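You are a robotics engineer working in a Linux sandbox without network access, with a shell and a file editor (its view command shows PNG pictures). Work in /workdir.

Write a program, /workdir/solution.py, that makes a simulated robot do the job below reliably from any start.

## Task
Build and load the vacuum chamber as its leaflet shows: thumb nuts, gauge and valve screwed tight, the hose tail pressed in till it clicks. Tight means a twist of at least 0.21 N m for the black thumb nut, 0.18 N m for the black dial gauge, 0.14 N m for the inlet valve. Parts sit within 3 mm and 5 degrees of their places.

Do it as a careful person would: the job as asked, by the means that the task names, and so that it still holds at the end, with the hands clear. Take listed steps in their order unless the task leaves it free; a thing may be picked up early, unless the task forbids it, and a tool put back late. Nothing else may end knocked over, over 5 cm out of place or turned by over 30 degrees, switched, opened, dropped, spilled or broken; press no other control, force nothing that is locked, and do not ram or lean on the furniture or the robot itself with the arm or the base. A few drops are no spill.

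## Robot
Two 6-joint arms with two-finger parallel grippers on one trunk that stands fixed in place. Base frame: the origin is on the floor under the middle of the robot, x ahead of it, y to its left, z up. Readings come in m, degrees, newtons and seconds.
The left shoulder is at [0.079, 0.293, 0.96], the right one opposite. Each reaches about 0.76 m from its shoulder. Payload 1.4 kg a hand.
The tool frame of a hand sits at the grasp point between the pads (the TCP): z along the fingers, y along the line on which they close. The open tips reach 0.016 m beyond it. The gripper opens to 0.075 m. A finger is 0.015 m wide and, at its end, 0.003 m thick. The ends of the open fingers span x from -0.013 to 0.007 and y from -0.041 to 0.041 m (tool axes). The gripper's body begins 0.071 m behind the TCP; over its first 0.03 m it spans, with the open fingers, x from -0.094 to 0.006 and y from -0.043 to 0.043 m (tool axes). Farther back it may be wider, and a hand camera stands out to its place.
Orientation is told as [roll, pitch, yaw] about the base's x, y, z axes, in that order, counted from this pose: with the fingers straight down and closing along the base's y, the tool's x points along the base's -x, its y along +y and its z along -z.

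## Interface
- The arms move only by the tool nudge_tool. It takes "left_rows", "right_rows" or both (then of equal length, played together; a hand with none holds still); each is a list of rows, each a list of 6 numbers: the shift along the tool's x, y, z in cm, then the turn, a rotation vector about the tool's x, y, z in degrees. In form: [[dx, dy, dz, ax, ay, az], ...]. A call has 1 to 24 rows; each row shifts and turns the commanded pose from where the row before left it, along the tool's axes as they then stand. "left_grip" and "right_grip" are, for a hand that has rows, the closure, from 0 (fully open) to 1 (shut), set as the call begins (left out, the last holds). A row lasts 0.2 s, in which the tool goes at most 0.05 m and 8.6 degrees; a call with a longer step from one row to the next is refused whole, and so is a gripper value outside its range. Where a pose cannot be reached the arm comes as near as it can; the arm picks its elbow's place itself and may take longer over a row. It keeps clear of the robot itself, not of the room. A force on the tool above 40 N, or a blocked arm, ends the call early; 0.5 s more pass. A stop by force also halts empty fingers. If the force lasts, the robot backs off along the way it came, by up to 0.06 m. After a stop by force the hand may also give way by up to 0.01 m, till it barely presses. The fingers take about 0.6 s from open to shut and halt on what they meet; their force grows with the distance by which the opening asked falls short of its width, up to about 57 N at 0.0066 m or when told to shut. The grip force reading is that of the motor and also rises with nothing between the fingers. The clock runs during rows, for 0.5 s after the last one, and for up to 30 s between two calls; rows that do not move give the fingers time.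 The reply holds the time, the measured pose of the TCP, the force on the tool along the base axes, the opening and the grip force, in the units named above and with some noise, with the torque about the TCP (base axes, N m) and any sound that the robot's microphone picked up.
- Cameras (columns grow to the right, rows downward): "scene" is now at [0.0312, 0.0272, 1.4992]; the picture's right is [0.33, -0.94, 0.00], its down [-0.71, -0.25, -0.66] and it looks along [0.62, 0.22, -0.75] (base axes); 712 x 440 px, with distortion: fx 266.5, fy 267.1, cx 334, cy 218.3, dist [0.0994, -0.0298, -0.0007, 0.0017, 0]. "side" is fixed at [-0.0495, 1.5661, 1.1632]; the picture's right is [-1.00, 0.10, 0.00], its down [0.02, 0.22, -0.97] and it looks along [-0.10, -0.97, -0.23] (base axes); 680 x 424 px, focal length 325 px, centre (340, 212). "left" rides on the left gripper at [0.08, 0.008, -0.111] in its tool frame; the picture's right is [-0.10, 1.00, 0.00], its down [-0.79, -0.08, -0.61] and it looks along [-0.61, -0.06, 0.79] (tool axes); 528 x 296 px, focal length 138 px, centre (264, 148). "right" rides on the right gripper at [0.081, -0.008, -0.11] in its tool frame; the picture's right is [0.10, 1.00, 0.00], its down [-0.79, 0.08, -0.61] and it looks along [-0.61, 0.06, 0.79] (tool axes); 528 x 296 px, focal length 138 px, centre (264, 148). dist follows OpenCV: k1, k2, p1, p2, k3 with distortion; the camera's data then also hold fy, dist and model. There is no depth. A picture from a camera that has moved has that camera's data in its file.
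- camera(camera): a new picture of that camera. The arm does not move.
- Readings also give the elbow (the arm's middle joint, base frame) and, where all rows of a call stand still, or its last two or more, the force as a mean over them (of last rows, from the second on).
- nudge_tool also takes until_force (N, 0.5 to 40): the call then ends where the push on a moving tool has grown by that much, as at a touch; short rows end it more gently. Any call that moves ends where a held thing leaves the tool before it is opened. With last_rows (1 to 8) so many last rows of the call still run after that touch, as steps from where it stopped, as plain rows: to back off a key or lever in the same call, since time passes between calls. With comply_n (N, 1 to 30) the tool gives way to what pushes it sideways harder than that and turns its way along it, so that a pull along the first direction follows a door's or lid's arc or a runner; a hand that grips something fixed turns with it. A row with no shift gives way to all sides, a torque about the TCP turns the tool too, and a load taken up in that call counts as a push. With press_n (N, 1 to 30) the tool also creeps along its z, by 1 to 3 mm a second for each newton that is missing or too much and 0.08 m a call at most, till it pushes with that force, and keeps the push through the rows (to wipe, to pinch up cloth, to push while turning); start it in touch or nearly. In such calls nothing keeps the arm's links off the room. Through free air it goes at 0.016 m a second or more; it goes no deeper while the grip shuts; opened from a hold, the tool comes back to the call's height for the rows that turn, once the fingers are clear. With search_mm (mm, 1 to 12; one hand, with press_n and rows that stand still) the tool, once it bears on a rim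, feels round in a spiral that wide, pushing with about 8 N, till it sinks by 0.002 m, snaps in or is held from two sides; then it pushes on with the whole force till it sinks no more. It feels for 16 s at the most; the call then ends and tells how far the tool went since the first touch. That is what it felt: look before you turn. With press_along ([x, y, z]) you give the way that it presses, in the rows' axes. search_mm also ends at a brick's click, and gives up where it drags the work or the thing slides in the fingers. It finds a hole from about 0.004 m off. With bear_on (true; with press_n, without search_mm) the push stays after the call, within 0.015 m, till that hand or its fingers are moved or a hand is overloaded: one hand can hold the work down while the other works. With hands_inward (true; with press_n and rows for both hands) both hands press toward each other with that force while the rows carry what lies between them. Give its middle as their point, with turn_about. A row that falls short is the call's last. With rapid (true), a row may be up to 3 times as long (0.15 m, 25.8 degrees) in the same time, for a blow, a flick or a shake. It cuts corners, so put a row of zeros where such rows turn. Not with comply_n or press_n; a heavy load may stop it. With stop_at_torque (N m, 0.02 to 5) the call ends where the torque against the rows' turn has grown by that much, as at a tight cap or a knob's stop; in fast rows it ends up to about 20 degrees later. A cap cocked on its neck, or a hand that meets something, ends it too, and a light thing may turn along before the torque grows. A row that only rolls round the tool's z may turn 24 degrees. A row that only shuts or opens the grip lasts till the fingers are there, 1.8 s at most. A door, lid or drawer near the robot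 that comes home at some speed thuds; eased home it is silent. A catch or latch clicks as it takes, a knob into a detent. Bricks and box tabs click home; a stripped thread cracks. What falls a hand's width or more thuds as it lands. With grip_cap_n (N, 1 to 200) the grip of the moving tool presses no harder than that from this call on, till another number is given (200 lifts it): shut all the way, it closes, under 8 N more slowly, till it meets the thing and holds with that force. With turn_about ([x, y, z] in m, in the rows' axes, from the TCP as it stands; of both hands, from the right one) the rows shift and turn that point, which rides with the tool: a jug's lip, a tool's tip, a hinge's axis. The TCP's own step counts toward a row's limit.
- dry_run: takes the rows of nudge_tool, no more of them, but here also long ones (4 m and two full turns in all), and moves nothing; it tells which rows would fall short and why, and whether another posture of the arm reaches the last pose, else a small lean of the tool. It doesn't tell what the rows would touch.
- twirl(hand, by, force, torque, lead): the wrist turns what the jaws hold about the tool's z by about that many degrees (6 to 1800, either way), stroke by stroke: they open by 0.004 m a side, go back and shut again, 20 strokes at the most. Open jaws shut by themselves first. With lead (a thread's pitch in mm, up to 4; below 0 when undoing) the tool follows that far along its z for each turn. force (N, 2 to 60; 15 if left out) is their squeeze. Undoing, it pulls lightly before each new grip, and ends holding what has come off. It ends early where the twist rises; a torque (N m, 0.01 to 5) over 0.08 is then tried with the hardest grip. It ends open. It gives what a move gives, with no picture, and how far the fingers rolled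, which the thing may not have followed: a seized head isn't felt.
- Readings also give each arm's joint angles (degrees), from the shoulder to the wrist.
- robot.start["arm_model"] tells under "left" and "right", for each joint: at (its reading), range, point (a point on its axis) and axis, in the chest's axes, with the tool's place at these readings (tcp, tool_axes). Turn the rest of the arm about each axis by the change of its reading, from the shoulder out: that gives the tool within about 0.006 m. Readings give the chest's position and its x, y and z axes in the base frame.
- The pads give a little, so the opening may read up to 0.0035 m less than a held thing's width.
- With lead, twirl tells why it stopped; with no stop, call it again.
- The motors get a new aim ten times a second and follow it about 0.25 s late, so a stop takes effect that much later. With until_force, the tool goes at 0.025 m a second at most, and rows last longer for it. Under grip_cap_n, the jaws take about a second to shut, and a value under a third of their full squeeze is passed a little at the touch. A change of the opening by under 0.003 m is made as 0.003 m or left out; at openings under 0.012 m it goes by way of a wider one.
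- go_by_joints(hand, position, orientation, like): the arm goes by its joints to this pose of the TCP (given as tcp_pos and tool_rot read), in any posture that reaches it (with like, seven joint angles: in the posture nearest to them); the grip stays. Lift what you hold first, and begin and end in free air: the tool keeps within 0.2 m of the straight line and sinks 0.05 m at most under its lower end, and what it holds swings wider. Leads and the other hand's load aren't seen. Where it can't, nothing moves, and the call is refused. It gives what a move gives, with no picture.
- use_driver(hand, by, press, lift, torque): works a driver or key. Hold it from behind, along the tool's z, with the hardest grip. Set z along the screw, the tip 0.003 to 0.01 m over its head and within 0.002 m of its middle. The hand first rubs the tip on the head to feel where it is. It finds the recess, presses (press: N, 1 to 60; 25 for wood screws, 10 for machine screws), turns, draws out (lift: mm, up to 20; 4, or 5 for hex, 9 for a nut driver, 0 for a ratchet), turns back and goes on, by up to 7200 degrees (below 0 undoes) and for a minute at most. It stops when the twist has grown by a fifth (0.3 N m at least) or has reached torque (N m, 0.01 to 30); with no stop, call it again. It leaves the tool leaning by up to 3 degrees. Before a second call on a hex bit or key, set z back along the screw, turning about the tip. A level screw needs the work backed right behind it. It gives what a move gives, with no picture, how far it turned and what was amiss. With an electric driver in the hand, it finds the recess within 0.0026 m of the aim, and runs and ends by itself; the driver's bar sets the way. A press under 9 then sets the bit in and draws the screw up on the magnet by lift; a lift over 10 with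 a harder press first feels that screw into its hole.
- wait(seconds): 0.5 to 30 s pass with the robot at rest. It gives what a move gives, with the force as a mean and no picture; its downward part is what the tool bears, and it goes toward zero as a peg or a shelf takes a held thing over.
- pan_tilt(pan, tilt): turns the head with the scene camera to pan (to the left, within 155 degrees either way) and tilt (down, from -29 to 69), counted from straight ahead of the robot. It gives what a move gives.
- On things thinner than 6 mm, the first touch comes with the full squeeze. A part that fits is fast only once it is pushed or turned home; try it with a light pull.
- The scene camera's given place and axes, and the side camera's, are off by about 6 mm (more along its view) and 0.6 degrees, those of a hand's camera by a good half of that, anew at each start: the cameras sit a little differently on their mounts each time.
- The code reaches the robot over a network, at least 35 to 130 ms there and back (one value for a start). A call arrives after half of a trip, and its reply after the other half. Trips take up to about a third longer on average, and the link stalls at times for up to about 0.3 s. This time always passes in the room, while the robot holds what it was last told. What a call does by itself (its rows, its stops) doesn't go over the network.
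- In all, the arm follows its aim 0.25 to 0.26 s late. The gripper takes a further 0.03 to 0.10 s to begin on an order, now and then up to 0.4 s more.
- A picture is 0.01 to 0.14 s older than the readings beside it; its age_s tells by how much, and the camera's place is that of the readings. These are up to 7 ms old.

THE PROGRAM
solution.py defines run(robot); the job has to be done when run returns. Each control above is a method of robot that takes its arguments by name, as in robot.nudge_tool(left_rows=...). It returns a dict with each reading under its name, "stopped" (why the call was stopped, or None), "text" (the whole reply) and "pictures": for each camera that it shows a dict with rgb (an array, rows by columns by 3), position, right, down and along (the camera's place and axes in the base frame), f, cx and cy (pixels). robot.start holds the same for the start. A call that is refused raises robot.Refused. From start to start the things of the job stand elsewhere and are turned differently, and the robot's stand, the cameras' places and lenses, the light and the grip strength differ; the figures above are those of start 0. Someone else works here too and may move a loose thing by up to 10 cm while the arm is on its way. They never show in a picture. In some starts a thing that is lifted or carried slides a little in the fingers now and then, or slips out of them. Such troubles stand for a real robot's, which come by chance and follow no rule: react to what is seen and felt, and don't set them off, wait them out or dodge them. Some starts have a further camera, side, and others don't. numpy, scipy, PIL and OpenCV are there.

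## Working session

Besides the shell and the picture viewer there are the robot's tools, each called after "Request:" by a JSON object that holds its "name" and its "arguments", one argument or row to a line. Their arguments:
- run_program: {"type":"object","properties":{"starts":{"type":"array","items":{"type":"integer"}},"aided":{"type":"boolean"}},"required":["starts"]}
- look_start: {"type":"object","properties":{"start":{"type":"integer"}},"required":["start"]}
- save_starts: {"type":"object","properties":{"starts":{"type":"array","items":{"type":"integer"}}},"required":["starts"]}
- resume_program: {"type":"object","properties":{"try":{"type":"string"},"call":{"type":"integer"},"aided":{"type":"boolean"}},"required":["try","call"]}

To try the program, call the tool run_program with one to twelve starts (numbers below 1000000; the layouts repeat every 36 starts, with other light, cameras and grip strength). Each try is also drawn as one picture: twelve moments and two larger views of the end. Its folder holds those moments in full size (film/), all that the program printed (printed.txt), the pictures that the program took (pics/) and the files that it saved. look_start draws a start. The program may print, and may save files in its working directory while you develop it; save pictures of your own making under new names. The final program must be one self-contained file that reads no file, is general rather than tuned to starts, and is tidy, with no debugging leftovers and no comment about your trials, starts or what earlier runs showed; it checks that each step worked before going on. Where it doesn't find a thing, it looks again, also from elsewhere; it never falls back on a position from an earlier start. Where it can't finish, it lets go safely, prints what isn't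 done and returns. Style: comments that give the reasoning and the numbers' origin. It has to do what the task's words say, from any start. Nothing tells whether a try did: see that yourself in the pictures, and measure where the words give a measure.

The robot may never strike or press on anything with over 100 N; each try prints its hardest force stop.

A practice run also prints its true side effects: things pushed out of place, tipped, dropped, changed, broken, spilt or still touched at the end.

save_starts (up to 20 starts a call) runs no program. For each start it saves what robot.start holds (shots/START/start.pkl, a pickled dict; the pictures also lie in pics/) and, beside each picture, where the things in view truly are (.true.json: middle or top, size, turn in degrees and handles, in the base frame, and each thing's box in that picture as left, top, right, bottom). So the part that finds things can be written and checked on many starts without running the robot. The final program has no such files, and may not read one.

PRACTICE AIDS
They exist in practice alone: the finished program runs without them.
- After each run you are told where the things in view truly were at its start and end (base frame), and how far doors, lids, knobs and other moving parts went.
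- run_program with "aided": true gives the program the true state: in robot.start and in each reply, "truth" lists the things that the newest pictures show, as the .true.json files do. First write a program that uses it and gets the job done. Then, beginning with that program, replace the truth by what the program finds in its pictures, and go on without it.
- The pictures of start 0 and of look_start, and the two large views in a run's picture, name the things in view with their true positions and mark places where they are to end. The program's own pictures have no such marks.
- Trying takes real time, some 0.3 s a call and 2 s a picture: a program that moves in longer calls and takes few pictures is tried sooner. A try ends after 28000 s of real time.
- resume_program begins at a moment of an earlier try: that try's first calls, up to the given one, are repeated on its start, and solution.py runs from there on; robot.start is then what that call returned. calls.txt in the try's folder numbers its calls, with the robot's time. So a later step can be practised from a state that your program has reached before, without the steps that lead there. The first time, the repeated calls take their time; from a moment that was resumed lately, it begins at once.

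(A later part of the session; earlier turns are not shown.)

```bash
cd /workdir; cat src/i_cell.py src/ib_seeking.py
```

```text
# ---------------------------------------------------------------------------
# The robot at its table: looking, getting about, and keeping track of the things.
# ---------------------------------------------------------------------------

# Places for the left hand's camera, mirrored for the right: TCP, then heading, lean and roll in degrees.
# They differ in every joint, so that each joint's offset shows, and stay 7 cm over the rods.
SURVEY = [((0.30, 0.42, 0.99), 5, 10, 0), ((0.47, 0.44, 0.98), -20, 30, 15), ((0.50, 0.22, 0.98), -25, 28, -20),
          ((0.36, 0.22, 0.98), -55, 20, -35), ((0.33, 0.13, 0.99), 10, 20, 25), ((0.45, 0.05, 0.99), -35, 42, 0),
          ((0.27, 0.26, 0.97), -30, 5, 10)]
PARKED = ((0.24, 0.56, 1.06), 55, 25, 0)  # out of the head camera's way
WORKSPACE = (0.15, -0.45), (0.92, 0.72)
HEAD_TURNS = [(4, 55), (22, 50), (-16, 50)]  # pan and tilt; the first shows the whole workspace
COUNTS = {"nut": 3}


class Missing(Failed):
    def __init__(self, thing):
        super().__init__(f"the {thing.kind} is not where it was")
        self.thing = thing


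class Cell:
    def __init__(self, robot):
        self.link = Link(robot)
        self.arms = [Arm(self.link, side) for side in ("left", "right")]
        self.things, self.gains, self.head_error, self.random = [], {}, np.eye(4), np.random.default_rng(0)
        self.front = self.left_end = None  # the table's edges
        self.first_views = []

    def all(self, kind):
        return [thing for thing in self.things if thing.kind == kind]

    def one(self, kind):
        return self.all(kind)[0]

    def other(self, arm):
        return self.arms[arm is self.arms[0]]

    def standing(self, but=()):
        return [t for t in self.things if t not in but and all(t is not arm.held for arm in self.arms)]

    # ----- getting about

    def posture(self, arm, place):
        at, *angles = place
        heading, lean, roll = np.array(angles) * DEG * [arm.chain.sign, 1, arm.chain.sign]
        return arm.chain.solve(pose(hand_axes(heading, lean, roll), np.array(at) * [1, arm.chain.sign, 1]))

    def go(self, arm, q, pace=0.03, may_park=True):
        """Go round the things with a wide margin; failing that, with the other arm parked, or with a narrow one.

        A load is kept well over the table, where it can be taken up again if it slips.
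        """
        arm.realign()
        for margin in (0.018, 0.018, 0.008) if may_park else (0.018, 0.008):
            least_x = self.front + 0.08 if arm.held and margin > 0.01 else -np.inf
            path = Space(arm, self.standing(), self.other(arm)).route(arm.q, q, arm.opening, margin, least_x)
            if path is not None:
                return arm.follow(arm.timed(path, pace))
            note("  no way", arm.side, margin)  #dev
            if may_park:
                self.park(self.other(arm))
        raise Failed(f"no clear way for the {arm.side} arm")

    def park(self, arm):
        q = self.posture(arm, PARKED)
        if norm(q - arm.q) > 10 * DEG:
            self.go(arm, q, 0.035, False)

    def make_room(self, arm, postures):
        """Park the other arm if it stands near these postures."""
        other = self.other(arm)
        if Space(other, [], arm, postures).clearance(other.q, other.opening) < 0.012:
            self.park(other)

    # ----- looking

    def look(self, arm=None):
        """A picture from a hand's camera, or else from the head's."""
        if arm:
            view = arm.look()
        else:
            view = View(self.link.call("camera", camera="scene")["pictures"]["scene"])
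            view.T = view.T @ self.head_error
        view.balance(self.gains.get(arm.side if arm else "scene", np.ones(3)))
        view.hands = [(hand_solids(a.opening, a.chain.sign), a.tool) for a in self.arms if a is not arm]
        return view

    def look_over(self, turn_number=0):
        for arm in self.arms:
            if not arm.held:
                self.park(arm)
        pan, tilt = HEAD_TURNS[turn_number]
        self.link.call("pan_tilt", pan=pan, tilt=tilt)
        return self.look()

    def hiding(self, *but):
        """The things that may stand between a camera and a part."""
        for arm in self.arms:
            if arm.held:
                arm.held.T = arm.part
        return [(t.solids, t.T) for t in self.things if t not in but and t.solids
                and any(norm(t.T[:2, 3] - b.T[:2, 3]) < 0.2 for b in but)]

    def fit(self, views, thing, spread, T=None, reaches=(4, 3, 2, 1.5, 1.5), start=None):
        return Fit(views, thing.solids, thing.T if T is None else T, spread, self.hiding(thing), reaches, start)

    def sight(self, view, thing, T, doubt, rise):
        """The best fit of a resting part that may lie up to `doubt` beside T, and `rise` mm over or under it."""
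        starts, outline = [T], Outline(view, thing.solids, T, self.hiding(thing))
        if len(outline.at) > 5:
            starts.insert(0, shifted(T, outline.best_slide(T, doubt)[0]))
        spread = level_spread(T, (5, 5, rise, 0.4, 0.4, 5))
        return max((self.fit([view], thing, spread, T, (3, 3, 2, 1.5, 1.5)) for T in starts), key=lambda fit: fit.match)

    def set_pose(self, thing, T):
        """Take over a part's place and yaw, for it and all that is built on it or lies on it."""
        change = flat(*T[:2, 3], 0, yaw_of(T @ inverse(thing.T))) @ inverse(flat(*thing.T[:2, 3]))
        for other in self.things:
            if other is thing or {"base": other.fitted, "tray": other.on_tray}.get(thing.kind):
                other.T = change @ other.T

    def anchored(self, view, main):
        """Correct a view's pose so that it shows the base or the tray as known; returns the correction."""
        anchors = [main] + [t for t in self.things if (t.on_tray if main.kind == "tray" else t.fitted and t.kind == "lid")]
        solids = [solid.moved(inverse(main.T) @ t.T) for t in anchors for solid in t.solids]
        start, others, fits = inverse(view.arm.corrections.get(main.kind, np.eye(4))) @ main.T, self.hiding(*anchors), []
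        spread = (3, 3, 3, 0.5, 0.5, 0.5) if main.kind == "base" else (5, 5, 2, 0.4, 0.4, 1.5)
        for reaches in ((5, 4, 3, 2, 1.5, 1.5), (3, 2, 1.5, 1.5)):
            fits.append(Fit([view], solids, main.T, spread, others, reaches, start))
            start = pose(main.T[:3, :3], fits[0].T[:3, 3])  # the shiny rods can hold a fit at a wrong turn
        fit = max(fits, key=lambda fit: fit.match)
        correction = view.arm.corrections[main.kind] = main.T @ inverse(fit.T) if fit.match > 0.3 else np.eye(4)
        note("    anchor", view.arm.side, (fit.T[:3, 3] - main.T[:3, 3]) * 1000, turn_vector(fit.T @ inverse(main.T)) / DEG, fit.match, fit.seen)  #dev
        if fit.match < 0.25 and fit.seen > 0.3:
            raise Missing(main)
        view.T = correction @ view.T
        return correction

    def watch(self, arm, points, camera, postures=None, steep=False, sought=None):
        """Put a hand's camera where it sees these points well, across the line of sight of another camera,
        and clear of the other arm in its postures. Tells whether it got there."""
        worker, middle, count = self.other(arm), points.mean(0), 6000
        around_z, up, far, aside, lean, roll = self.random.uniform(
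            [-180 * DEG, 10 * DEG, 0.10, -60 * DEG, 20 * DEG, -25 * DEG],
            [180 * DEG, 50 * DEG, 0.32, 60 * DEG, 85 * DEG, 25 * DEG], (count, 6)).T
        up, lean = up + steep * 30 * DEG, lean - steep * 20 * DEG
        poses = np.tile(np.eye(4), (count, 1, 1))
        poses[:, :3, :3] = about(2, around_z + np.pi + aside) @ about(1, -lean) @ about(2, roll) @ FINGERS_DOWN
        poses[:, :3, 3] = (middle + far[:, None] * (about(2, around_z) @ about(1, -up))[..., 0]
                           - poses[:, :3, :3] @ arm.mount[:3, 3])
        q = np.vstack([arm.q, arm.chain.solve(poses)])
        stay = np.arange(len(q)) == 0
        able = arm.room(q) > 3 * DEG
        q, stay = q[able], stay[able]
        cameras = arm.chain.tool(q) @ arm.mount
        seen = (points - cameras[:, None, :3, 3]) @ cameras[:, :3, :3]
        slopes = seen[..., :2] / np.maximum(seen[..., 2:], 0.01)
        # The picture spans slopes of 1.9 by 1.07; its own fingers fill the half with y over 0.
        inside = (np.abs(slopes[..., 0]) < 1.7) & (slopes[..., 1] > -0.98) & (slopes[..., 1] < -0.08)
        sight, other_sight = (unit(middle - T[..., :3, 3]) for T in (cameras, camera))
        merit = inside.mean(1) ** 2 * norm(np.cross(sight, other_sight)) / (norm(seen.mean(1)) + 0.05) * (1 + 0.3 * stay)
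        some = np.argsort(-merit)[:500]
        clearance = Space(arm, self.standing(), worker, postures).clearance(q[some], arm.opening)
        some = some[clearance > (0.029 if sought else 0.015)][:80]  # a sought part may lie anywhere near
        tool = worker.tool if postures is None else worker.chain.tool(postures[0])
        hiding = [(hand_solids(worker.opening, worker.chain.sign), tool)] + [
            (t.solids, t.T) for t in self.standing([sought])
            if t.kind in ("base", "tray", "lid", "gauge", "valve", "blank", "sinker") and norm(t.T[:2, 3] - middle[:2]) < 0.25]
        for k in some:
            merit[k] *= unhidden(points, cameras[k, :3, 3], hiding).mean()
        for k in sorted(some, key=lambda k: -merit[k])[:5]:
            try:
                note("  watch", merit[k], stay[k], (cameras[k, :3, 3] - middle) * 1000)  #dev
                if not stay[k]:
                    self.go(arm, q[k], may_park=False)
                return bool(merit[k] > 0.3)
            except Failed:
                continue
        return False

    # ----- the first look round

    def survey(self):
        # Until the things are found, all up to the rods' height counts as taken.
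        self.things = [Thing("unknown", np.eye(4), [box((170, 900), (-900, 900), (700, 915))])]
        views = [self.look_over()]
        for arm in self.arms:
            for place in SURVEY:
                self.go(arm, self.posture(arm, place), 0.035)
                views.append(self.look(arm))
            self.park(arm)
        for arm in (None, *self.arms):
            own = [view for view in views if view.arm is arm]
            gains = wood_gains(own, grid(np.arange(0.36, 0.66, 0.01), np.arange(-0.1, 0.5, 0.01), TABLE))
            self.gains[arm.side if arm else "scene"] = gains
            for view in own:
                view.balance(gains)
        calibration = Calibration(self.arms, views)
        self.head_error = calibration.head_error
        self.find_parts(views)
        level = [thing for thing in self.things if thing.kind not in ("tube", "tray")]
        calibration.level(level, [TABLE + PAINT[thing.kind][0] * MM for thing in level])
        self.head_error = calibration.head_error
        for thing in self.things:
            T = flat(*thing.T[:2, 3], TABLE + PAINT[thing.kind][0] * MM, yaw_of(thing.T))
            thing.T = Fit(nearest_views(views, T), thing.solids, T, (6, 6, 0.3, 0.05, 0.05, 3), self.hiding(thing),
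                          reaches=(5, 4, 3, 2, 1.5, 1.5)).T
        tray, gasket = self.one("tray"), self.one("black gasket")
        self.things += [*tray_parts(tray), Thing("battens", flat(*gasket.T[:2, 3], TABLE)), Thing("clutter", tray.T)]
        self.first_views, (self.front, self.left_end) = views, table_edges(views[0])

    def find_parts(self, views):
        found = []
        for kind in PAINT:
            count = COUNTS.get(kind, 1)
            known = found + [part for tray in found if tray.kind == "tray" for part in tray_parts(tray)]
            fits = search(views, kind, *WORKSPACE, known, count)
            for turn_number in range(1, len(HEAD_TURNS)):
                if len(fits) < count:
                    fits = search([self.look_over(turn_number)] + views[1:], kind, *WORKSPACE, known, count)
            for view in views[1:]:
                if len(fits) < count:
                    fits += search([view] + [v for v in views if v is not view], kind, *WORKSPACE,
                                   known + [Thing(kind, fit.T) for fit in fits], count - len(fits))
            if len(fits) < count:
                raise Failed(f"the {kind} was not found")
            found += [Thing(kind, fit.T) for fit in fits]
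        self.things = found


# ---------------------------------------------------------------------------
# Finding a part again after it has fallen or has been moved. What differs from the first
# pictures, and has its colours, tells where to look; two close pictures tell how it lies.
# ---------------------------------------------------------------------------

HUES = {**{kind: paint[0][0] for kind, (_, paint) in PAINT.items()},
        **dict.fromkeys(("washer", "sinker", "lid"), "haze grey white"),
        "blank": "brass red", "ring": "blue grey", "nut": "black brass",
        "valve": "brass red grey", "gauge": "black white grey brass", "tail": "brass red"}


def hue_share(view, kind, pixels):
    view.shares = view.shares or colour_shares(view)
    return sample(sum(view.shares[name] for name in HUES[kind].split()), pixels) * view.usable(pixels)


def changes(view, before, places):
    """How surely the places look different in two pictures; a pixel's shift between them doesn't count."""
    now, then = sample(view.colour, view.project(places)), before.project(places)
    low, high = (sample(spread(before.colour, np.ones((3, 3))), then) for spread in (cv2.erode, cv2.dilate))
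    differs = norm(np.maximum(np.maximum(low - now, now - high), 0) * [1, 2, 2])
    return np.where(before.usable(then), np.minimum(differs / 10, 1), 0.5)


def cheapest(places, costs, apart):
    """Costs and places, the cheapest first, no two nearer than `apart`."""
    costs = costs.copy()
    while costs.min() < np.inf:
        place = places[costs.argmin()]
        yield costs.min(), place
        costs[norm(places - place) < apart] = np.inf


def reach_to(arm, points):
    return norm(points[..., :2] - arm.chain.root[:2])


class Seeking(Cell):
    def nearer_arm(self, thing):
        return min(self.arms, key=lambda arm: reach_to(arm, thing.T[:3, 3]))

    def on_floor(self, places, known):
        """The places brought to what a part would lie on there: the table, or a wide, flat thing."""
        places = places * [1, 1, 0] + TABLE * EZ
        for thing in known:
            if thing.kind in ("tray", "base", "lid", "battens"):
                plate = thing.body[0]
                over = plate.sideways(apply(inverse(thing.T), places)[..., :2]) < 0
                places[..., 2] = np.maximum(places[..., 2], over * (thing.T[2, 3] + plate.high))
        return places

    def lookouts(self):
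        """Ever new pictures of the table: from the head, then from the hands."""
        yield self.look_over()
        behind = self.one("base").T[:3, 3] + 0.12 * EX  # what the chamber hides from the head
        for arm in self.arms:
            if self.watch(arm, behind + around(30, 0) * MM, pose(at=behind + EX), steep=True):
                yield self.look(arm)
        for turn_number in range(1, len(HEAD_TURNS)):
            yield self.look_over(turn_number)
        for arm, place in itertools.product(self.arms, SURVEY[::2]):
            with contextlib.suppress(Failed):
                self.go(arm, self.posture(arm, place), 0.035)
                yield self.look(arm)

    def sightings(self, view, thing, lost_at):
        """The likeliest places of a lost part in a picture."""
        known, (low, high) = self.standing([thing]), WORKSPACE
        xs, ys = (np.arange(a, b, 3 * MM) for a, b in zip((self.front, low[1]), (high[0], self.left_end)))
        floor = self.on_floor(grid(xs, ys, 0).reshape(len(ys), len(xs), 3), known)
        places = floor + max(thing.size.min() / 2, 2 * MM) * EZ
        before = min(self.first_views, key=lambda first: norm(first.T[:3, 3] - view.T[:3, 3]))
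        odds = changes(view, before, places) * hue_share(view, thing.kind, view.project(places))
        odds[odds > 0.1] *= unhidden(places[odds > 0.1], view.T[:3, 3], [(t.solids, t.T) for t in known] + view.hands)
        # A blot of the part's own size counts; a wider one is something else.
        width = thing.size.max() / 2.5 / (3 * MM)
        odds = (cv2.GaussianBlur(odds, (0, 0), width) - cv2.GaussianBlur(odds, (0, 0), 3 * width)).ravel()
        floor = floor.reshape(-1, 3)
        costs = np.where(odds > 0.03, -odds / (1 + (norm(floor - lost_at) / 0.2) ** 2), np.inf)
        found = list(itertools.islice(cheapest(floor, costs, 0.6 * thing.size.max() + 12 * MM), 3))
        note("  sightings", [(round(cost, 2), np.round(place * 1000)) for cost, place in found])  #dev
        return [place for cost, place in found if cost < 0.4 * found[0][0]]

    def lying_fit(self, views, thing, place, last):
        """How a part lies near a place, if not as it did `last`: (how well that matches, its pose)."""
        others, starts = self.hiding(thing), [last]
        for rest in thing.rests() + [turn(tilt * DEG * EY) for tilt in (25, 50, 72) if thing.kind == "blank"]:
            slid = []
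            for T in thing.laid_out(rest, place, 15 * DEG):
                outline = Outline(views[0], thing.solids, T, others)
                if len(outline.at) > 5:
                    shift, merit = outline.best_slide(T, 10 * MM + thing.size.max() / 3)
                    slid.append((merit, shifted(T, shift)))
            starts += [T for _, T in sorted(slid, key=lambda start: -start[0])[:4]]

        def rated(T, propped):
            """Each edge found speaks for a pose and each missing one against; a propped pose needs more."""
            spread = level_spread(T, (6, 6, 6, 10, 10, 10) if propped else (5, 5, 1.5, 1, 1, 8))
            fit = Fit(views, thing.solids, T, spread, others, (7, 5, 3, 2, 1.5, 1.5)[not propped:])
            outlines = [o for o in (Outline(view, thing.solids, fit.T, others) for view in views) if len(o.at)]
            if fit.seen < 0.3 or not outlines:
                return -np.inf, 0.0, T
            hue = np.hstack([hue_share(o.view, thing.kind, o.at + 1.5 * o.normals) for o in outlines]).mean()
            match = fit.match / np.sqrt(thing.plainness) * min(hue / 0.4, 1)
            return (match - 0.3 - 0.1 * propped) * sum(o.weights.sum() for o in outlines), match, fit.T

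        fits = [rated(T, propped) for T in starts for propped in (False, True)]
        for attempt in range(21):
            T = sorted(fits, key=lambda fit: -fit[0])[attempt % 3][2] @ pose(at=thing.middle)
            fits.append(rated(T @ nudged(self.random.normal(0, np.repeat([4 * MM, 14 * DEG], 3))) @ pose(at=-thing.middle), True))
        self.all_fits = fits  #dev
        return max(fits, key=lambda fit: fit[0])[1:]

    def inspect(self, thing, place, last):
        """The same, from two close pictures taken across each other."""
        thing.T, views = thing.laid_out(np.eye(3), place)[0], []
        points, nearer = place + around(thing.size.max() / 2 + 10 * MM, 10 * MM), self.nearer_arm(thing)
        for arm in (nearer, nearer, self.other(nearer), self.other(nearer)):
            if len(views) < 2:
                self.park(self.other(arm))
                if self.watch(arm, points, views[0].T if views else pose(at=place + EX), steep=True, sought=thing):
                    views.append(self.look(arm))
        return self.lying_fit(views, thing, place, last) if views else (0.0, last)

    def locate(self, thing):
        """Search for a part. One that was built in counts as there unless it is plainly seen elsewhere."""
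        last, lost_at = thing.T, self.on_floor(apply(thing.T, thing.middle), self.standing([thing]))
        best, tried = (0.0, last), []
        sightings = (place for view in self.lookouts() for place in self.sightings(view, thing, lost_at))
        for place in itertools.chain([lost_at], sightings):
            if all(norm(place - other) > 10 * MM for other in tried):
                best = max(best, self.inspect(thing, place, last), key=lambda found: found[0])
                tried.append(place)
                note("  inspected", thing.kind, place * 1000, best[0], fmt(best[1]))  #dev
                if best[0] > 0.75 - 0.03 * len(tried) or len(tried) > 9:
                    break
        match, T, thing.T = best[0], thing.right_way_up(best[1]), last
        shift = apply(T, thing.middle) - apply(last, thing.middle)
        as_before = abs(shift[2]) < 3.5 * MM and tilt_of(inverse(T) @ last) < 7 * DEG and not toppled(last)
        seated = thing.on_tray or thing.fitted
        if match < (0.6 if seated else 0.45) or (seated and as_before and norm(shift) < 3.5 * MM):
            return
        thing.on_tray = thing.fitted = False
        if as_before:
            self.set_pose(thing, T)
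        else:
            thing.T = T
```

```bash
cd /workdir; cat src/j_grips.py src/k_handling.py
```

```text
# ---------------------------------------------------------------------------
# Grips. The fingers always close level; the hand may lean about that line, which
# lengthens its reach. About 20 degrees suits the slant of the fingertips best.
# ---------------------------------------------------------------------------

PAD = np.array([(x, 0, z) for z in np.arange(-15, 16.1, 0.5) for x in np.arange(-9, 6.1, 0.5)
                if x > -6 - 1.1 * (16 - z)]) * MM
LEANS = np.array([0, 6, 12, 18, 24, 30, 36, 42, 47, 52]) * DEG
BOTH_WAYS = (0, 180)

# kind: [(where on the part, directions of closing, width there, height of the fingertips and of the
#         top of the faces they grip, how much worse this grip is than the best)], in mm and degrees
PINCHES = {
    "base": [(45 * np.array([np.cos(a * DEG), np.sin(a * DEG)]), (a, a + 180), 2.6, 14.5, 25.6, 0)
             for a in range(0, 360, 10)],
    "black gasket": [((54.2, 0), BOTH_WAYS, 11.3, tip, 4, cost) for tip, cost in ((-1.5, 0), (0.9, 3))],
    "red gasket": [((53.3, 0), BOTH_WAYS, 13, 2, 10, 0)],
    "tube": [((51.4, 0), BOTH_WAYS, 5.2, 88, 110, 0)],
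    "cradle": [((x, 0), (90,), 30, 10, 20, (x / 20) ** 2) for x in (-31, -20, 0, 20, 31)] + [
        ((x, 0), (0,), 2.4, 15.5, 20, 5) for x in (-36.3, 36.3)],
    "blank": [((0, 0), (0,), 20, 58, 80, 0), ((0, 0), (0,), 20, 66, 80, 1)],
    "sinker": [((0, 0), (90,), 30, 3, 12, 0)] + [((0, 0), range(0, 180, 15), 13, 14, 24, 1)],
    "lid": [(at, range(30, 360, 60), 26, 8, 16, 0) for at in PORTS.values()],
    "washer": [((0, 0), (0,), 22, -3.5, 2, 0), ((0, 0), (0,), 22, 0.9, 2.9, 8)],
    "nut": [((0, 0), (0,), 30, 3, 15, 0)],
    "ring": [((0, 0), (0,), 20, -1.5, 3, 0), ((0, 0), (0,), 20, 0.9, 3.9, 8)],
    "valve": [((0, 0), range(0, 360, 20), 19, 31.5, 43.7, 0)],
    "gauge": [((0, 0), (90, 270), 22, 40, 62, 0)],
    "tail": [((0, 0), (0,), 8, 10.5, 30, 0)],
}
# Further pinches for a part that has toppled: (middle, line of closing, width)
GIRTHS = {"blank": [((0, 0, z), EX, 20) for z in (12, 40)], "gauge": [((0, 0, 42), EX, 52)],
          "cradle": [((x, 0, 10), EZ, 20) for x in (12, 32)], "sinker": [((25, 0, 6), EZ, 12), ((28, 0, 6), EY, 30)],
          "nut": [((0, 0, 7.7), EZ, 15.4)], "valve": [((0, 0, 15.9), EZ, 55.7)], "tail": [((0, 0, 10.5), EZ, 45)]}
SIDE_ROOM, SEAT_ROOM = 8 * MM, 4 * MM  # between each open finger and the part: to take it, and to let it go


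class Grip:
    """The tool's pose T in a part's axes, with the pads' touching part centred on `at`."""

    def __init__(self, at, across, lean, width, tip, top, cost=0.0):
        R = hand_axes(across - np.pi / 2, lean)
        pad = PAD @ R.T
        height = tip * MM - pad[:, 2].min()
        touching = pad[pad[:, 2] + height < top * MM].mean(0)
        self.T = pose(R, np.r_[np.array(at) * MM - touching[:2], height])
        self.lean, self.width, self.tip = lean, width * MM, tip * MM
        self.cost, self.rough = cost + abs(lean - 20 * DEG) / (30 * DEG), False


def grips_for(kind):
    return [Grip(at, across * DEG, lean, *rest) for at, directions, *rest in PINCHES[kind]
            for across in directions for lean in LEANS]


def toppled_grips(thing, T):
    """Grips on a part that lies at T, along those of its pinches that are about level.

    Taken with the hand leaned far back, it comes upright as the hand leans forward.
    """
    pinches = [(np.r_[at, (tip + top) / 2], turn(across * DEG * EZ)[:, 0], width, cost)
               for at, directions, width, tip, top, cost in PINCHES[thing.kind] for across in directions if across < 180]
    grips, seen = [], set()
    for U, (at, line, width, cost), way in itertools.product(
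            thing.alike(T), pinches + [(*girth, 2) for girth in GIRTHS.get(thing.kind, [])], (1, -1)):
        line, side = way * U[:3, :3] @ line, unit(np.cross(EZ, way * U[:3, :3] @ line))
        frame = pose(np.column_stack([line, side, np.cross(line, side)]), apply(U, np.array(at) * MM))
        if abs(line[2]) < (0.2 if thing.symmetry else 0.1) and frame.round(3).tobytes() not in seen:
            seen.add(frame.round(3).tobytes())
            for lean, depth in itertools.product([*-LEANS[1:8], *LEANS], (3, 7)):
                grip = Grip((0, 0), 0, lean, width, -depth, depth, cost + 2 / depth + 3 * abs(line[2]))
                grip.T, grip.rough = inverse(T) @ frame @ grip.T, True
                grips.append(grip)
    return grips


def upright_ways(arm, poses, rise):
    """Joint angles (..., 5, 6) along the straight way up from tool poses."""
    poses = np.repeat(poses[..., None, :, :], 5, -3)
    poses[..., 2, 3] += rise * np.array([0, 0.2, 0.45, 0.7, 1])
    return arm.chain.solve(poses)


def way_costs(space, poses, rise, opening):
    """How poor each tool pose is, with the way up from it: inf if it is unreachable or in something."""
    q = upright_ways(space.arm, poses, rise)
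    room = space.arm.room(q).min(-1)
    costs = np.full(room.shape, np.inf)
    able = np.argwhere(room > 1.5 * DEG)
    for first in range(0, len(able), 100):
        some = tuple(able[first:first + 100].T)
        # Leaned farther than it ever has to for reach, the hand is hard to steer.
        lean = np.arctan2(-poses[some][:, 2, 0], -poses[some][:, 2, 2])
        crowding = space.crowding(q[some], opening).max(-1) + (np.maximum(lean - LEANS[-1], 0) / (8 * DEG)) ** 2
        # The wrist's sideways joint is best near its middle: there its small steps move the tip level.
        sideways = (q[some][:, 0, 4] - 90 * DEG) / (35 * DEG)
        costs[some] = np.where(crowding < 12, crowding + 8 * DEG / room[some] + sideways ** 2, np.inf)
    return costs


def overhangs(things):
    """The room under the fitted lid: a hand can't come down into it."""
    rim = SHAPES["lid"][0][0].corners / MM
    return [Thing("overhang", t.T, [Prism(rim, (-130, 0))]) for t in things if t.kind == "lid" and t.fitted]


class Plan:
    """Which arm takes a part with which grip, and the part's pose at each end."""

    def __init__(self, cost, arm=None, grip=None, poses=None):
        self.cost, self.arm, self.grip, self.poses = cost, arm, grip, poses


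def best_plan(arms, thing, ends, grips=None):
    """`ends` are (the poses that the part may have there, rise, room beside the fingers, things around)."""
    first, best = ends[0][0][0], Plan(np.inf)
    grips = grips or (toppled_grips(thing, first) if toppled(first) else grips_for(thing.kind))
    for arm, width in itertools.product(arms, {grip.width for grip in grips}):
        some = [grip for grip in grips if grip.width == width]
        costs, chosen = np.array([grip.cost for grip in some]), []
        for poses, rise, side_room, things in ends:
            live, tools = costs < best.cost, np.array(poses) @ np.array([grip.T for grip in some])[:, None]
            each = np.full(tools.shape[:2], np.inf)
            each[live] = way_costs(Space(arm, things + overhangs(things)), tools[live], rise, width + 2 * side_room)
            costs, chosen = costs + each.min(1), chosen + [np.array(poses)[each.argmin(1)]]
        if costs.min() < best.cost:
            best = Plan(costs.min(), arm, some[costs.argmin()], [poses[costs.argmin()] for poses in chosen])
    return best


# ---------------------------------------------------------------------------
# Handling: taking a part, bringing it over its place under both hands' cameras, setting it in.
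# ---------------------------------------------------------------------------

SQUEEZE = {"ring": 8, "washer": 40, "cradle": 20, "black gasket": 20, "red gasket": 20, "blank": 25, "nut": 40,
           "sinker": 35, "gauge": 35, "valve": 35, "tube": 45}  # N; the rest take the full grip
FULL_SQUEEZE = 200
LIFT, HOVER = 26 * MM, 13 * MM
HIDDEN = ("washer", "ring", "nut")  # from the side, a finger covers these
NO_OFFSET = np.zeros(6)


def nearest_turn(T, like, symmetry):
    """T turned about its own axis, as its symmetry allows, to lie as near as it can to `like`."""
    angle = yaw_of(inverse(T) @ like)
    return T @ flat(yaw=angle - (wrapped(angle, 2 * np.pi / symmetry) if symmetry else 0))


def pushing(*forces):
    return [np.r_[force, 0, 0, 0] for force in forces]


class Seat:
    """Where a part goes: `at` in the target's axes. Heights over that, in mm: `entry`, where it first meets
    what guides it; `rise`, from where it comes straight down; `drop`, where it is let go. It has `play` to
    each side, and its yaw matters as much as it moves a point at `lever`."""

    def __init__(self, target, at, entry, rise, play, lever=0, drop=0):
        self.target, self.expected, self.at = target, target.T, pose(at=np.array(at) * MM)
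        self.entry, self.rise, self.play, self.lever, self.drop = np.array([entry, rise, play, lever, drop]) * MM
        self.eyes = []  # the hands whose cameras see it

    @property
    def place(self):
        return self.target.T @ self.at

    def facing(self, T, arm):
        """T turned as near to the held part as the seat allows."""
        return nearest_turn(T, arm.part, arm.held.symmetry if self.lever else 0)


class Handling(Seeking):
    # ----- taking

    def on_table(self, thing, T=None):
        """The end of a plan at which a part lies now, or would lie at T."""
        there = thing if T is None else Thing(thing.kind, T)
        return [there.T] if toppled(there.T) else thing.alike(there.T), LIFT, SIDE_ROOM, self.standing([thing]) + [there]

    def find_again(self, thing, arm, doubt=8 * MM, seen=None):
        """Look at a part from nearby; returns its pose as this arm reads it, which was `seen` last time."""
        view, correction = self.look(arm), np.eye(4)
        if thing.on_tray or thing.fitted:  # a small part's own outline tells its distance poorly
            correction, seen = self.anchored(view, self.one("tray" if thing.on_tray else "base")), None
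        T = thing.T if seen is None else seen
        fit = self.sight(view, thing, T, doubt, 0.1 if thing.on_tray else 1.2)
        note("  sight", thing.kind, (fit.T[:3, 3] - thing.T[:3, 3]) * 1000, yaw_of(fit.T @ inverse(thing.T)) / DEG, fit.match, fit.seen)  #dev
        if fit.seen > 0.2:  # else it is hidden from here, and the grip will tell
            if fit.match < 0.35 * thing.plainness:
                raise Missing(thing)
            self.set_pose(thing, fit.T)
            T = fit.T
        T = inverse(correction) @ T
        return turned(pose(thing.T[:3, :3], T[:3, 3]), yaw_of(T @ inverse(thing.T)) * EZ)

    def reach_for(self, plan, thing, rise=LIFT, side_room=SIDE_ROOM):
        """Bring the open fingers round a part; returns its pose in the tool's axes."""
        arm, held_at, tcp = plan.arm, inverse(thing.T) @ plan.poses[0] @ plan.grip.T, np.eye(4)
        way = upright_ways(arm, thing.T @ held_at, rise)
        self.make_room(arm, way)
        arm.set_opening(plan.grip.width + 2 * side_room)
        self.go(arm, way[-1])
        T = self.find_again(thing, arm, (25 if thing.kind in PAINT else 10) * MM)
        arm.move(arm.hover(tcp, T @ held_at, 10 * MM, aside=3.5 * MM), 0.01)
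        T = self.find_again(thing, arm, seen=T)
        goal = T @ held_at
        arm.trim(tcp, goal, 0.8 * MM)
        if 0 < plan.grip.tip < 1 * MM:  # a thin part on a bare top: the fingertips have to rest on that
            arm.swing_to(tcp[:3, 3], goal[2, 3] + 3 * MM)
            arm.dip(tcp[:3, 3], goal[2, 3] - 5 * MM)
            goal[2, 3] = arm.tool[2, 3] + plan.grip.tip
        else:
            arm.swing_to(tcp[:3, 3], goal[2, 3])
        note("  at grasp", (arm.tool[:3, 3] - goal[:3, 3]) * 1000, turn_vector(arm.tool @ inverse(goal)) / DEG)  #dev
        if norm(arm.tool[:3, 3] - goal[:3, 3]) > 6 * MM:
            raise Failed(f"the fingers do not get round the {thing.kind}")
        return inverse(arm.tool) @ goal @ inverse(plan.grip.T)

    def close_on(self, arm, thing, grip):
        arm.grip(0, grip_cap_n=SQUEEZE.get(thing.kind, FULL_SQUEEZE))
        note("  opening", arm.opening * 1000, arm.reading("finger_force"))  #dev
        # The pads give by up to 3.5 mm; a curved wall reads 2 mm thicker than it is.
        if not max(grip.width - 4 * MM, 1 * MM) < arm.opening < grip.width + 4 * MM:
            raise Failed(f"the fingers closed to {arm.opening / MM:.1f} mm on the {thing.kind}")

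    def take(self, plan, thing):
        arm, grip, in_hand = plan.arm, plan.grip, self.reach_for(plan, thing)
        self.close_on(arm, thing, grip)
        in_hand[1, 3] -= apply(in_hand, grip.T[:3, 3])[1]  # the closing fingers centre the part between them
        arm.held, arm.in_hand, arm.as_taken, arm.grasp = thing, in_hand, in_hand, grip
        thing.on_tray = thing.fitted = False
        arm.rise(LIFT)
        self.check_hold(arm, [self.look(arm)], 0.03)

    def check_hold(self, arm, views, margin, correction=np.eye(4)):
        """See how the part sits in the fingers; a change has to match better by `margin`.

        Between the pads a part can only slide, and swing about the line of grip.
        """
        thing, tool = arm.held, correction @ arm.tool
        if not arm.holds:
            raise Failed(f"the {thing.kind} has left the fingers")
        line, scale = tool[:3, 1], np.repeat([MM, DEG], 3)
        pads = flat(*apply(tool, 10 * MM * EZ), np.arctan2(-line[0], line[1]))  # level, with y along that line
        own = inverse(tool @ arm.as_taken) @ pads
        to_part = np.kron(np.eye(2), own[:3, :3])
        to_part[:3, 3:] = np.cross(own[:3, 3], own[:3, :3].T).T
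        spread = np.diag([2, 1.5, 2, 3, 5, 3] if arm.grasp.rough else [2, 0.7, 2, 0.7, 5, 0.7])
        if thing.kind in HIDDEN:  # so small an outline tells little of its distance and its swing
            sight = unit(apply(inverse(pads), views[0].T[:3, 3]) * [1, 0, 1])
            spread[:3, :3] -= 1.7 * np.outer(sight, sight)
            spread[4, 4] = 5 if thing.kind == "nut" else 1.2
        steps, spread = spread[np.ix_([0, 2, 4], [0, 2, 4])] * [1, 1, 0.5], to_part * scale @ spread

        def best(slips, prior=None):
            starts = [pads @ nudged(scale * [x, 0, z, 0, swing, 0]) @ inverse(pads) @ tool @ arm.in_hand
                      for x, z, swing in slips]
            return max((self.fit(views, thing, spread @ spread.T, start if prior is None else prior,
                                 (3, 2, 1.5, 1.5), start) for start in starts), key=lambda fit: fit.match)

        fit = best([(0, 0, 0), *steps, *-steps], tool @ arm.as_taken)
        if fit.match < 0.45:
            far = best(itertools.product([0], (0, -5, -10), (-24, -16, -8, 0, 8, 16, 24)))
            if far.match > fit.match + 0.12:
                fit, arm.as_taken = far, inverse(tool) @ far.T
                note("    SLID")  #dev
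        kept = self.fit(views, thing, [0.01] * 6, tool @ arm.in_hand, (1.5,))
        change = inverse(pads) @ fit.T @ inverse(tool @ arm.in_hand) @ pads  #dev
        note("    held", change[:3, 3] * 1000, turn_vector(change) / DEG, fit.match, kept.match, fit.seen, arm.opening * 1000)  #dev
        if max(fit.match, kept.match) < 0.2 * thing.plainness and fit.seen > 0.4:
            raise Failed(f"the {thing.kind} is not seen in the fingers")
        margin = 0.3 if thing.kind == "washer" else margin  # what lies behind it easily passes for its thin edge
        if fit.match > max(kept.match + margin, 0.3 * thing.plainness):
            arm.in_hand = inverse(tool) @ fit.T

    # ----- lining up

    def in_seat(self, thing, seat):
        """The end of a plan at which a part is let go in its seat."""
        poses = thing.alike(lifted(seat.place, seat.drop), any_turn=not seat.lever)
        return poses, seat.rise - seat.drop, SEAT_ROOM, self.standing([thing])

    def carry(self, arm, seat):
        """Bring the held part over its seat, turned as suits the way it now sits in the fingers."""
        thing, actual = arm.held, copy.copy(arm.grasp)
        actual.T, actual.cost = inverse(arm.in_hand), -20
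        plan = best_plan([arm], thing, [self.in_seat(thing, seat)], [actual, arm.grasp])
        if not plan.arm:
            raise Failed(f"the {thing.kind} can't be set in with this grip")
        mouth = lifted(plan.poses[0], seat.entry - seat.drop)
        way = upright_ways(arm, mouth @ inverse(arm.in_hand), seat.rise - seat.entry)
        self.make_room(arm, way)
        self.go(arm, way[-1], 0.02)
        foot = apply(mouth, thing.corners[::max(len(thing.corners) // 12, 1)] * [1, 1, 0.3])
        other, camera = self.other(arm), arm.chain.tool(way[0]) @ arm.mount
        seat.eyes = [arm, other] if thing.kind not in HIDDEN and self.watch(other, foot, camera, way) else [arm]
        arm.move(arm.hover(arm.in_hand, self.sight_seat(arm, seat, [arm]), HOVER), 0.006)
        checkpoint(self, "over " + thing.kind)  #dev

    def sight_seat(self, arm, seat, eyes):
        """See how the held part and its seat lie; returns the seat's mouth as the arm reads it."""
        views, target, base = [self.look(hand) for hand in eyes], seat.target, self.one("base")
        correction = [self.anchored(view, base) for view in views][0]
        if target is not base:
            others = self.hiding(target, *[t for t in (base, self.one("lid")) if target.kind in ("rod", "port")])
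            spread = np.array([1, 1, 0.5, 0.3, 0.3, 1]) * len(views) / 2
            fit = Fit(views, target.solids, seat.expected, spread, others, (2.5, 2, 1.5, 1.5))
            note("    target", (fit.T[:3, 3] - seat.expected[:3, 3]) * 1000, fit.match, fit.seen)  #dev
            target.T = fit.T if fit.match > 0.3 and fit.seen > 0.6 else target.T
        # Against the steel lid a single picture is faint: it has to speak clearly for a change.
        self.check_hold(arm, views, 0.15 if len(views) == 1 else 0, correction)
        return seat.facing(inverse(correction) @ lifted(seat.place, seat.entry), arm)

    def line_up(self, arm, seat, offset=NO_OFFSET, within=0.3 * MM):
        """Bring the held part to a few millimetres over its seat's mouth, shifted and turned by `offset`."""
        for _ in range(5):
            mouth = self.sight_seat(arm, seat, seat.eyes)
            goal = shifted(turned(mouth, offset[3:]), offset[:3])
            miss, above = arm.landing_miss(arm.in_hand, goal), arm.part[2, 3] - goal[2, 3]
            askew = tilt_of(inverse(goal) @ arm.landing(arm.in_hand, goal))
            note("    miss", miss[:2] * 1000, miss[2] / DEG, "askew", askew / DEG, "above", above * 1000)  #dev
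            if norm(miss[:2]) > 6 * MM or abs(miss[2]) > 3 * DEG or askew > 2.5 * DEG or above < 0.5 * MM:
                arm.move(arm.hover(arm.in_hand, goal, HOVER), 0.005)
            elif above < 8 * MM and norm(miss * [1, 1, seat.lever]) < 3 * MM:
                break
            arm.trim(arm.in_hand, goal, 0.8 * MM, seat.lever)
            arm.swing_to(arm.in_hand[:3, 3], goal[2, 3] + 5 * MM)
        arm.trim(arm.in_hand, goal, max(within, seat.play / 3), seat.lever)
        return mouth

    # ----- setting in and letting go

    def peck_in(self, arm, seat, pecks=9):
        """Sink the part into the mouth, and return that. While it lands on the rim, try where the hole most likely is.

        The hole is sought among guesses (x, y, z, yaw). The cameras place it to about 0.5 mm, now and then to 1.2;
        a single camera is less sure along its line of sight, and there the rim's height tells how far off it was.
        """
        depth, scale, count = min(7 * MM, seat.entry - seat.drop), np.array([1, 1, seat.lever]), 900
        sight = unit(arm.part[:3, 3] - (arm.tool @ arm.mount)[:3, 3]) * (2.0 if len(seat.eyes) == 1 else 0.5)
        guesses = (self.random.normal(size=(count, 4)) * self.random.choice([0.5, 0.5, 1.2], (count, 1))
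                   + np.outer(self.random.normal(size=count), np.r_[sight, 0])) * MM / arm.held.plainness
        holes, rims, offset = guesses[:, [0, 1, 3]] * [1, 1, 0.6 * (seat.lever > 0)], [], NO_OFFSET
        odds, near = np.ones(count), np.exp(-cdist(holes, holes, "sqeuclidean") / (2 * seat.play ** 2))
        for _ in range(pecks):
            mouth = self.line_up(arm, seat, offset)
            point, at = arm.in_hand[:3, 3], -arm.landing_miss(arm.in_hand, mouth) * scale
            rim = np.median(rims) if rims else 0.3 * MM
            for beyond in (5 * MM, depth + 2 * MM, depth + 6 * MM):
                arm.dip(point, mouth[2, 3] - beyond)
                under = mouth[2, 3] - arm.part[2, 3]
                if under > 0.65 * depth or -(0.8 if rims else 2) * MM < under - rim < 1 * MM:
                    break
            note("    under", under * 1000, "at", at * 1000, (arm.part - mouth)[:2, 3] * 1000)  #dev
            if under > 0.65 * depth:
                return mouth
            rims.append(under)
            odds *= 1 - 0.8 * np.exp(-(norm(holes - at) / seat.play) ** 4)
            # The wrist and the pads give by about 0.3 mm under a peck.
            level = np.exp(-0.5 * ((np.median(rims[:3]) - 0.3 * MM + guesses[:, 2]) / (0.6 * MM)) ** 2) + 0.01
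            x, y, yaw = holes[np.argmax(near @ (odds * level))] / np.maximum(scale, 1e-6)
            offset = np.array([x, y, 0, 0, 0, yaw])
            arm.swing_to(point, mouth[2, 3] - min(under, 0) + 4.5 * MM)
        return None

    def hook_on(self, arm, seat, back):
        """Thread a washer or a nut on its rod, from `back` mm short of it, and return the seat's mouth.

        Tipped, it lets the edge of the rod's end reach into its hole even if it is 2 mm off. Drawing the hole's
        wall against the rod then centres it, and there it is levelled.
        """
        space, point = Space(arm, self.standing()), arm.in_hand[:3, 3]

        def ease(tip):  # drawn away from the robot, it slides more readily
            q = arm.chain.solve(turned(lifted(arm.part, -HOVER), tip) @ inverse(arm.in_hand))
            return min(arm.room(q) / DEG, 8) - 2 * np.nan_to_num(space.crowding(q, arm.opening)) - 5 * tip @ arm.tool[:3, 1]

        tip = max((way * 17 * DEG * unit(arm.tool[:3, 1] * [1, 1, 0]) for way in (1, -1)), key=ease)
        ahead = unit(np.cross(EZ, tip))  # the side that is raised
        arm.move(shifted(turned(arm.part, tip), -back * MM * ahead) @ inverse(arm.in_hand), 0.015)
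        mouth = self.line_up(arm, seat, np.r_[-back * MM * ahead, tip], 0.7 * MM)
        arm.dip(point, mouth[2, 3] - 4 * MM)
        if arm.part[2, 3] > mouth[2, 3] + 1.5 * MM:
            arm.dip(point, mouth[2, 3] - 5 * MM)
        def tell(label):  #dev
            d = (arm.part - mouth)[:3, 3] * 1000  #dev
            note("    hook", label, np.array([d @ ahead, d @ unit(tip), d[2]]), "tip", tip @ arm.tool[:3, 1] / DEG, arm.reading("contact_force"))  #dev
        tell("touch")  #dev
        touch, force = arm.part[:3, 3], -2 * EZ
        for pull in (2.5, 4, 6):
            last, force = force, pull * ahead - 2 * EZ
            arm.move(shifted(arm.tool, 3 * MM * ahead - MM * EZ), 0.001, push=pushing(last, force), at=point)
            tell(f"swept{pull}")  #dev
            gone = arm.part[:3, 3] - touch
            if gone @ ahead > 11 * MM:
                return None
            if gone[2] < -2.5 * MM:
                break
        level = pose(mouth[:3, :3], arm.part[:3, 3] - 3 * MM * EZ)
        arm.move(level @ inverse(arm.in_hand), 0.012, push=pushing(force, 2.5 * (ahead - EZ), -2 * EZ), at=point)
        tell("level")  #dev
        return mouth if touch[2] - arm.part[2, 3] > 3.5 * MM else None

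    def lower(self, arm, seat, mouth):
        """Go on down from the mouth, harder while the part sticks; tells whether it got there."""
        goal, point = lifted(mouth, seat.drop - seat.entry), arm.in_hand[:3, 3]
        for force in (1 if seat.drop else 2, 3, 5):
            arm.move(goal @ inverse(arm.in_hand), 0.003, push=pushing(0 * EZ, -force * EZ), at=point)
            short = arm.part[:3, 3] - goal[:3, 3]
            note("    down", short * 1000, turn_vector(arm.part @ inverse(goal)) / DEG)  #dev
            if short[2] < 2.5 * MM:
                break
        return short[2] < 2.5 * MM and norm(short[:2]) < seat.play + 4.5 * MM

    def set_in(self, arm, seat):
        if seat.drop >= seat.entry:  # the fingers can't follow it in, but it has play enough to fall into place
            mouth = self.line_up(arm, seat)
            return arm.swing_to(arm.in_hand[:3, 3], mouth[2, 3])
        over = arm.tool
        for back in (4, 7.5, 1, 5.5, None) if seat.target.kind == "rod" else [None]:
            mouth = self.hook_on(arm, seat, back) if back else self.peck_in(arm, seat)
            if mouth is not None and self.lower(arm, seat, mouth):
                return None
            arm.rise(over[2, 3] - arm.tool[2, 3])
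            arm.move(over)
        raise Failed(f"the {arm.held.kind} does not go into its seat")

    def let_go(self, arm, T, rise, side_room):
        thing, width = arm.held, arm.grasp.width
        arm.rest()
        arm.grip(width + 2 * side_room)
        thing.T, arm.held = T, None
        arm.rise(rise)

    def sits(self, thing, eyes):
        """Whether a part that was built in is seen in its place."""
        views = [self.look(hand) for hand in eyes]
        for view in views:
            self.anchored(view, self.one("base"))
        fit = max((self.fit(views, thing, (1, 1, 1.5, 1.5, 1.5, 3), reaches=(3, 2, 1.5, 1.5), start=lifted(thing.T, by * MM))
                   for by in (0, 2)), key=lambda fit: fit.match)
        note("  SITS", thing.kind, (fit.T - thing.T)[:3, 3] * 1000, turn_vector(fit.T @ inverse(thing.T)) / DEG, fit.match, fit.seen)  #dev
        return fit.match > 0.45 * thing.plainness and norm((fit.T - thing.T)[:3, 3]) < 4.5 * MM
```

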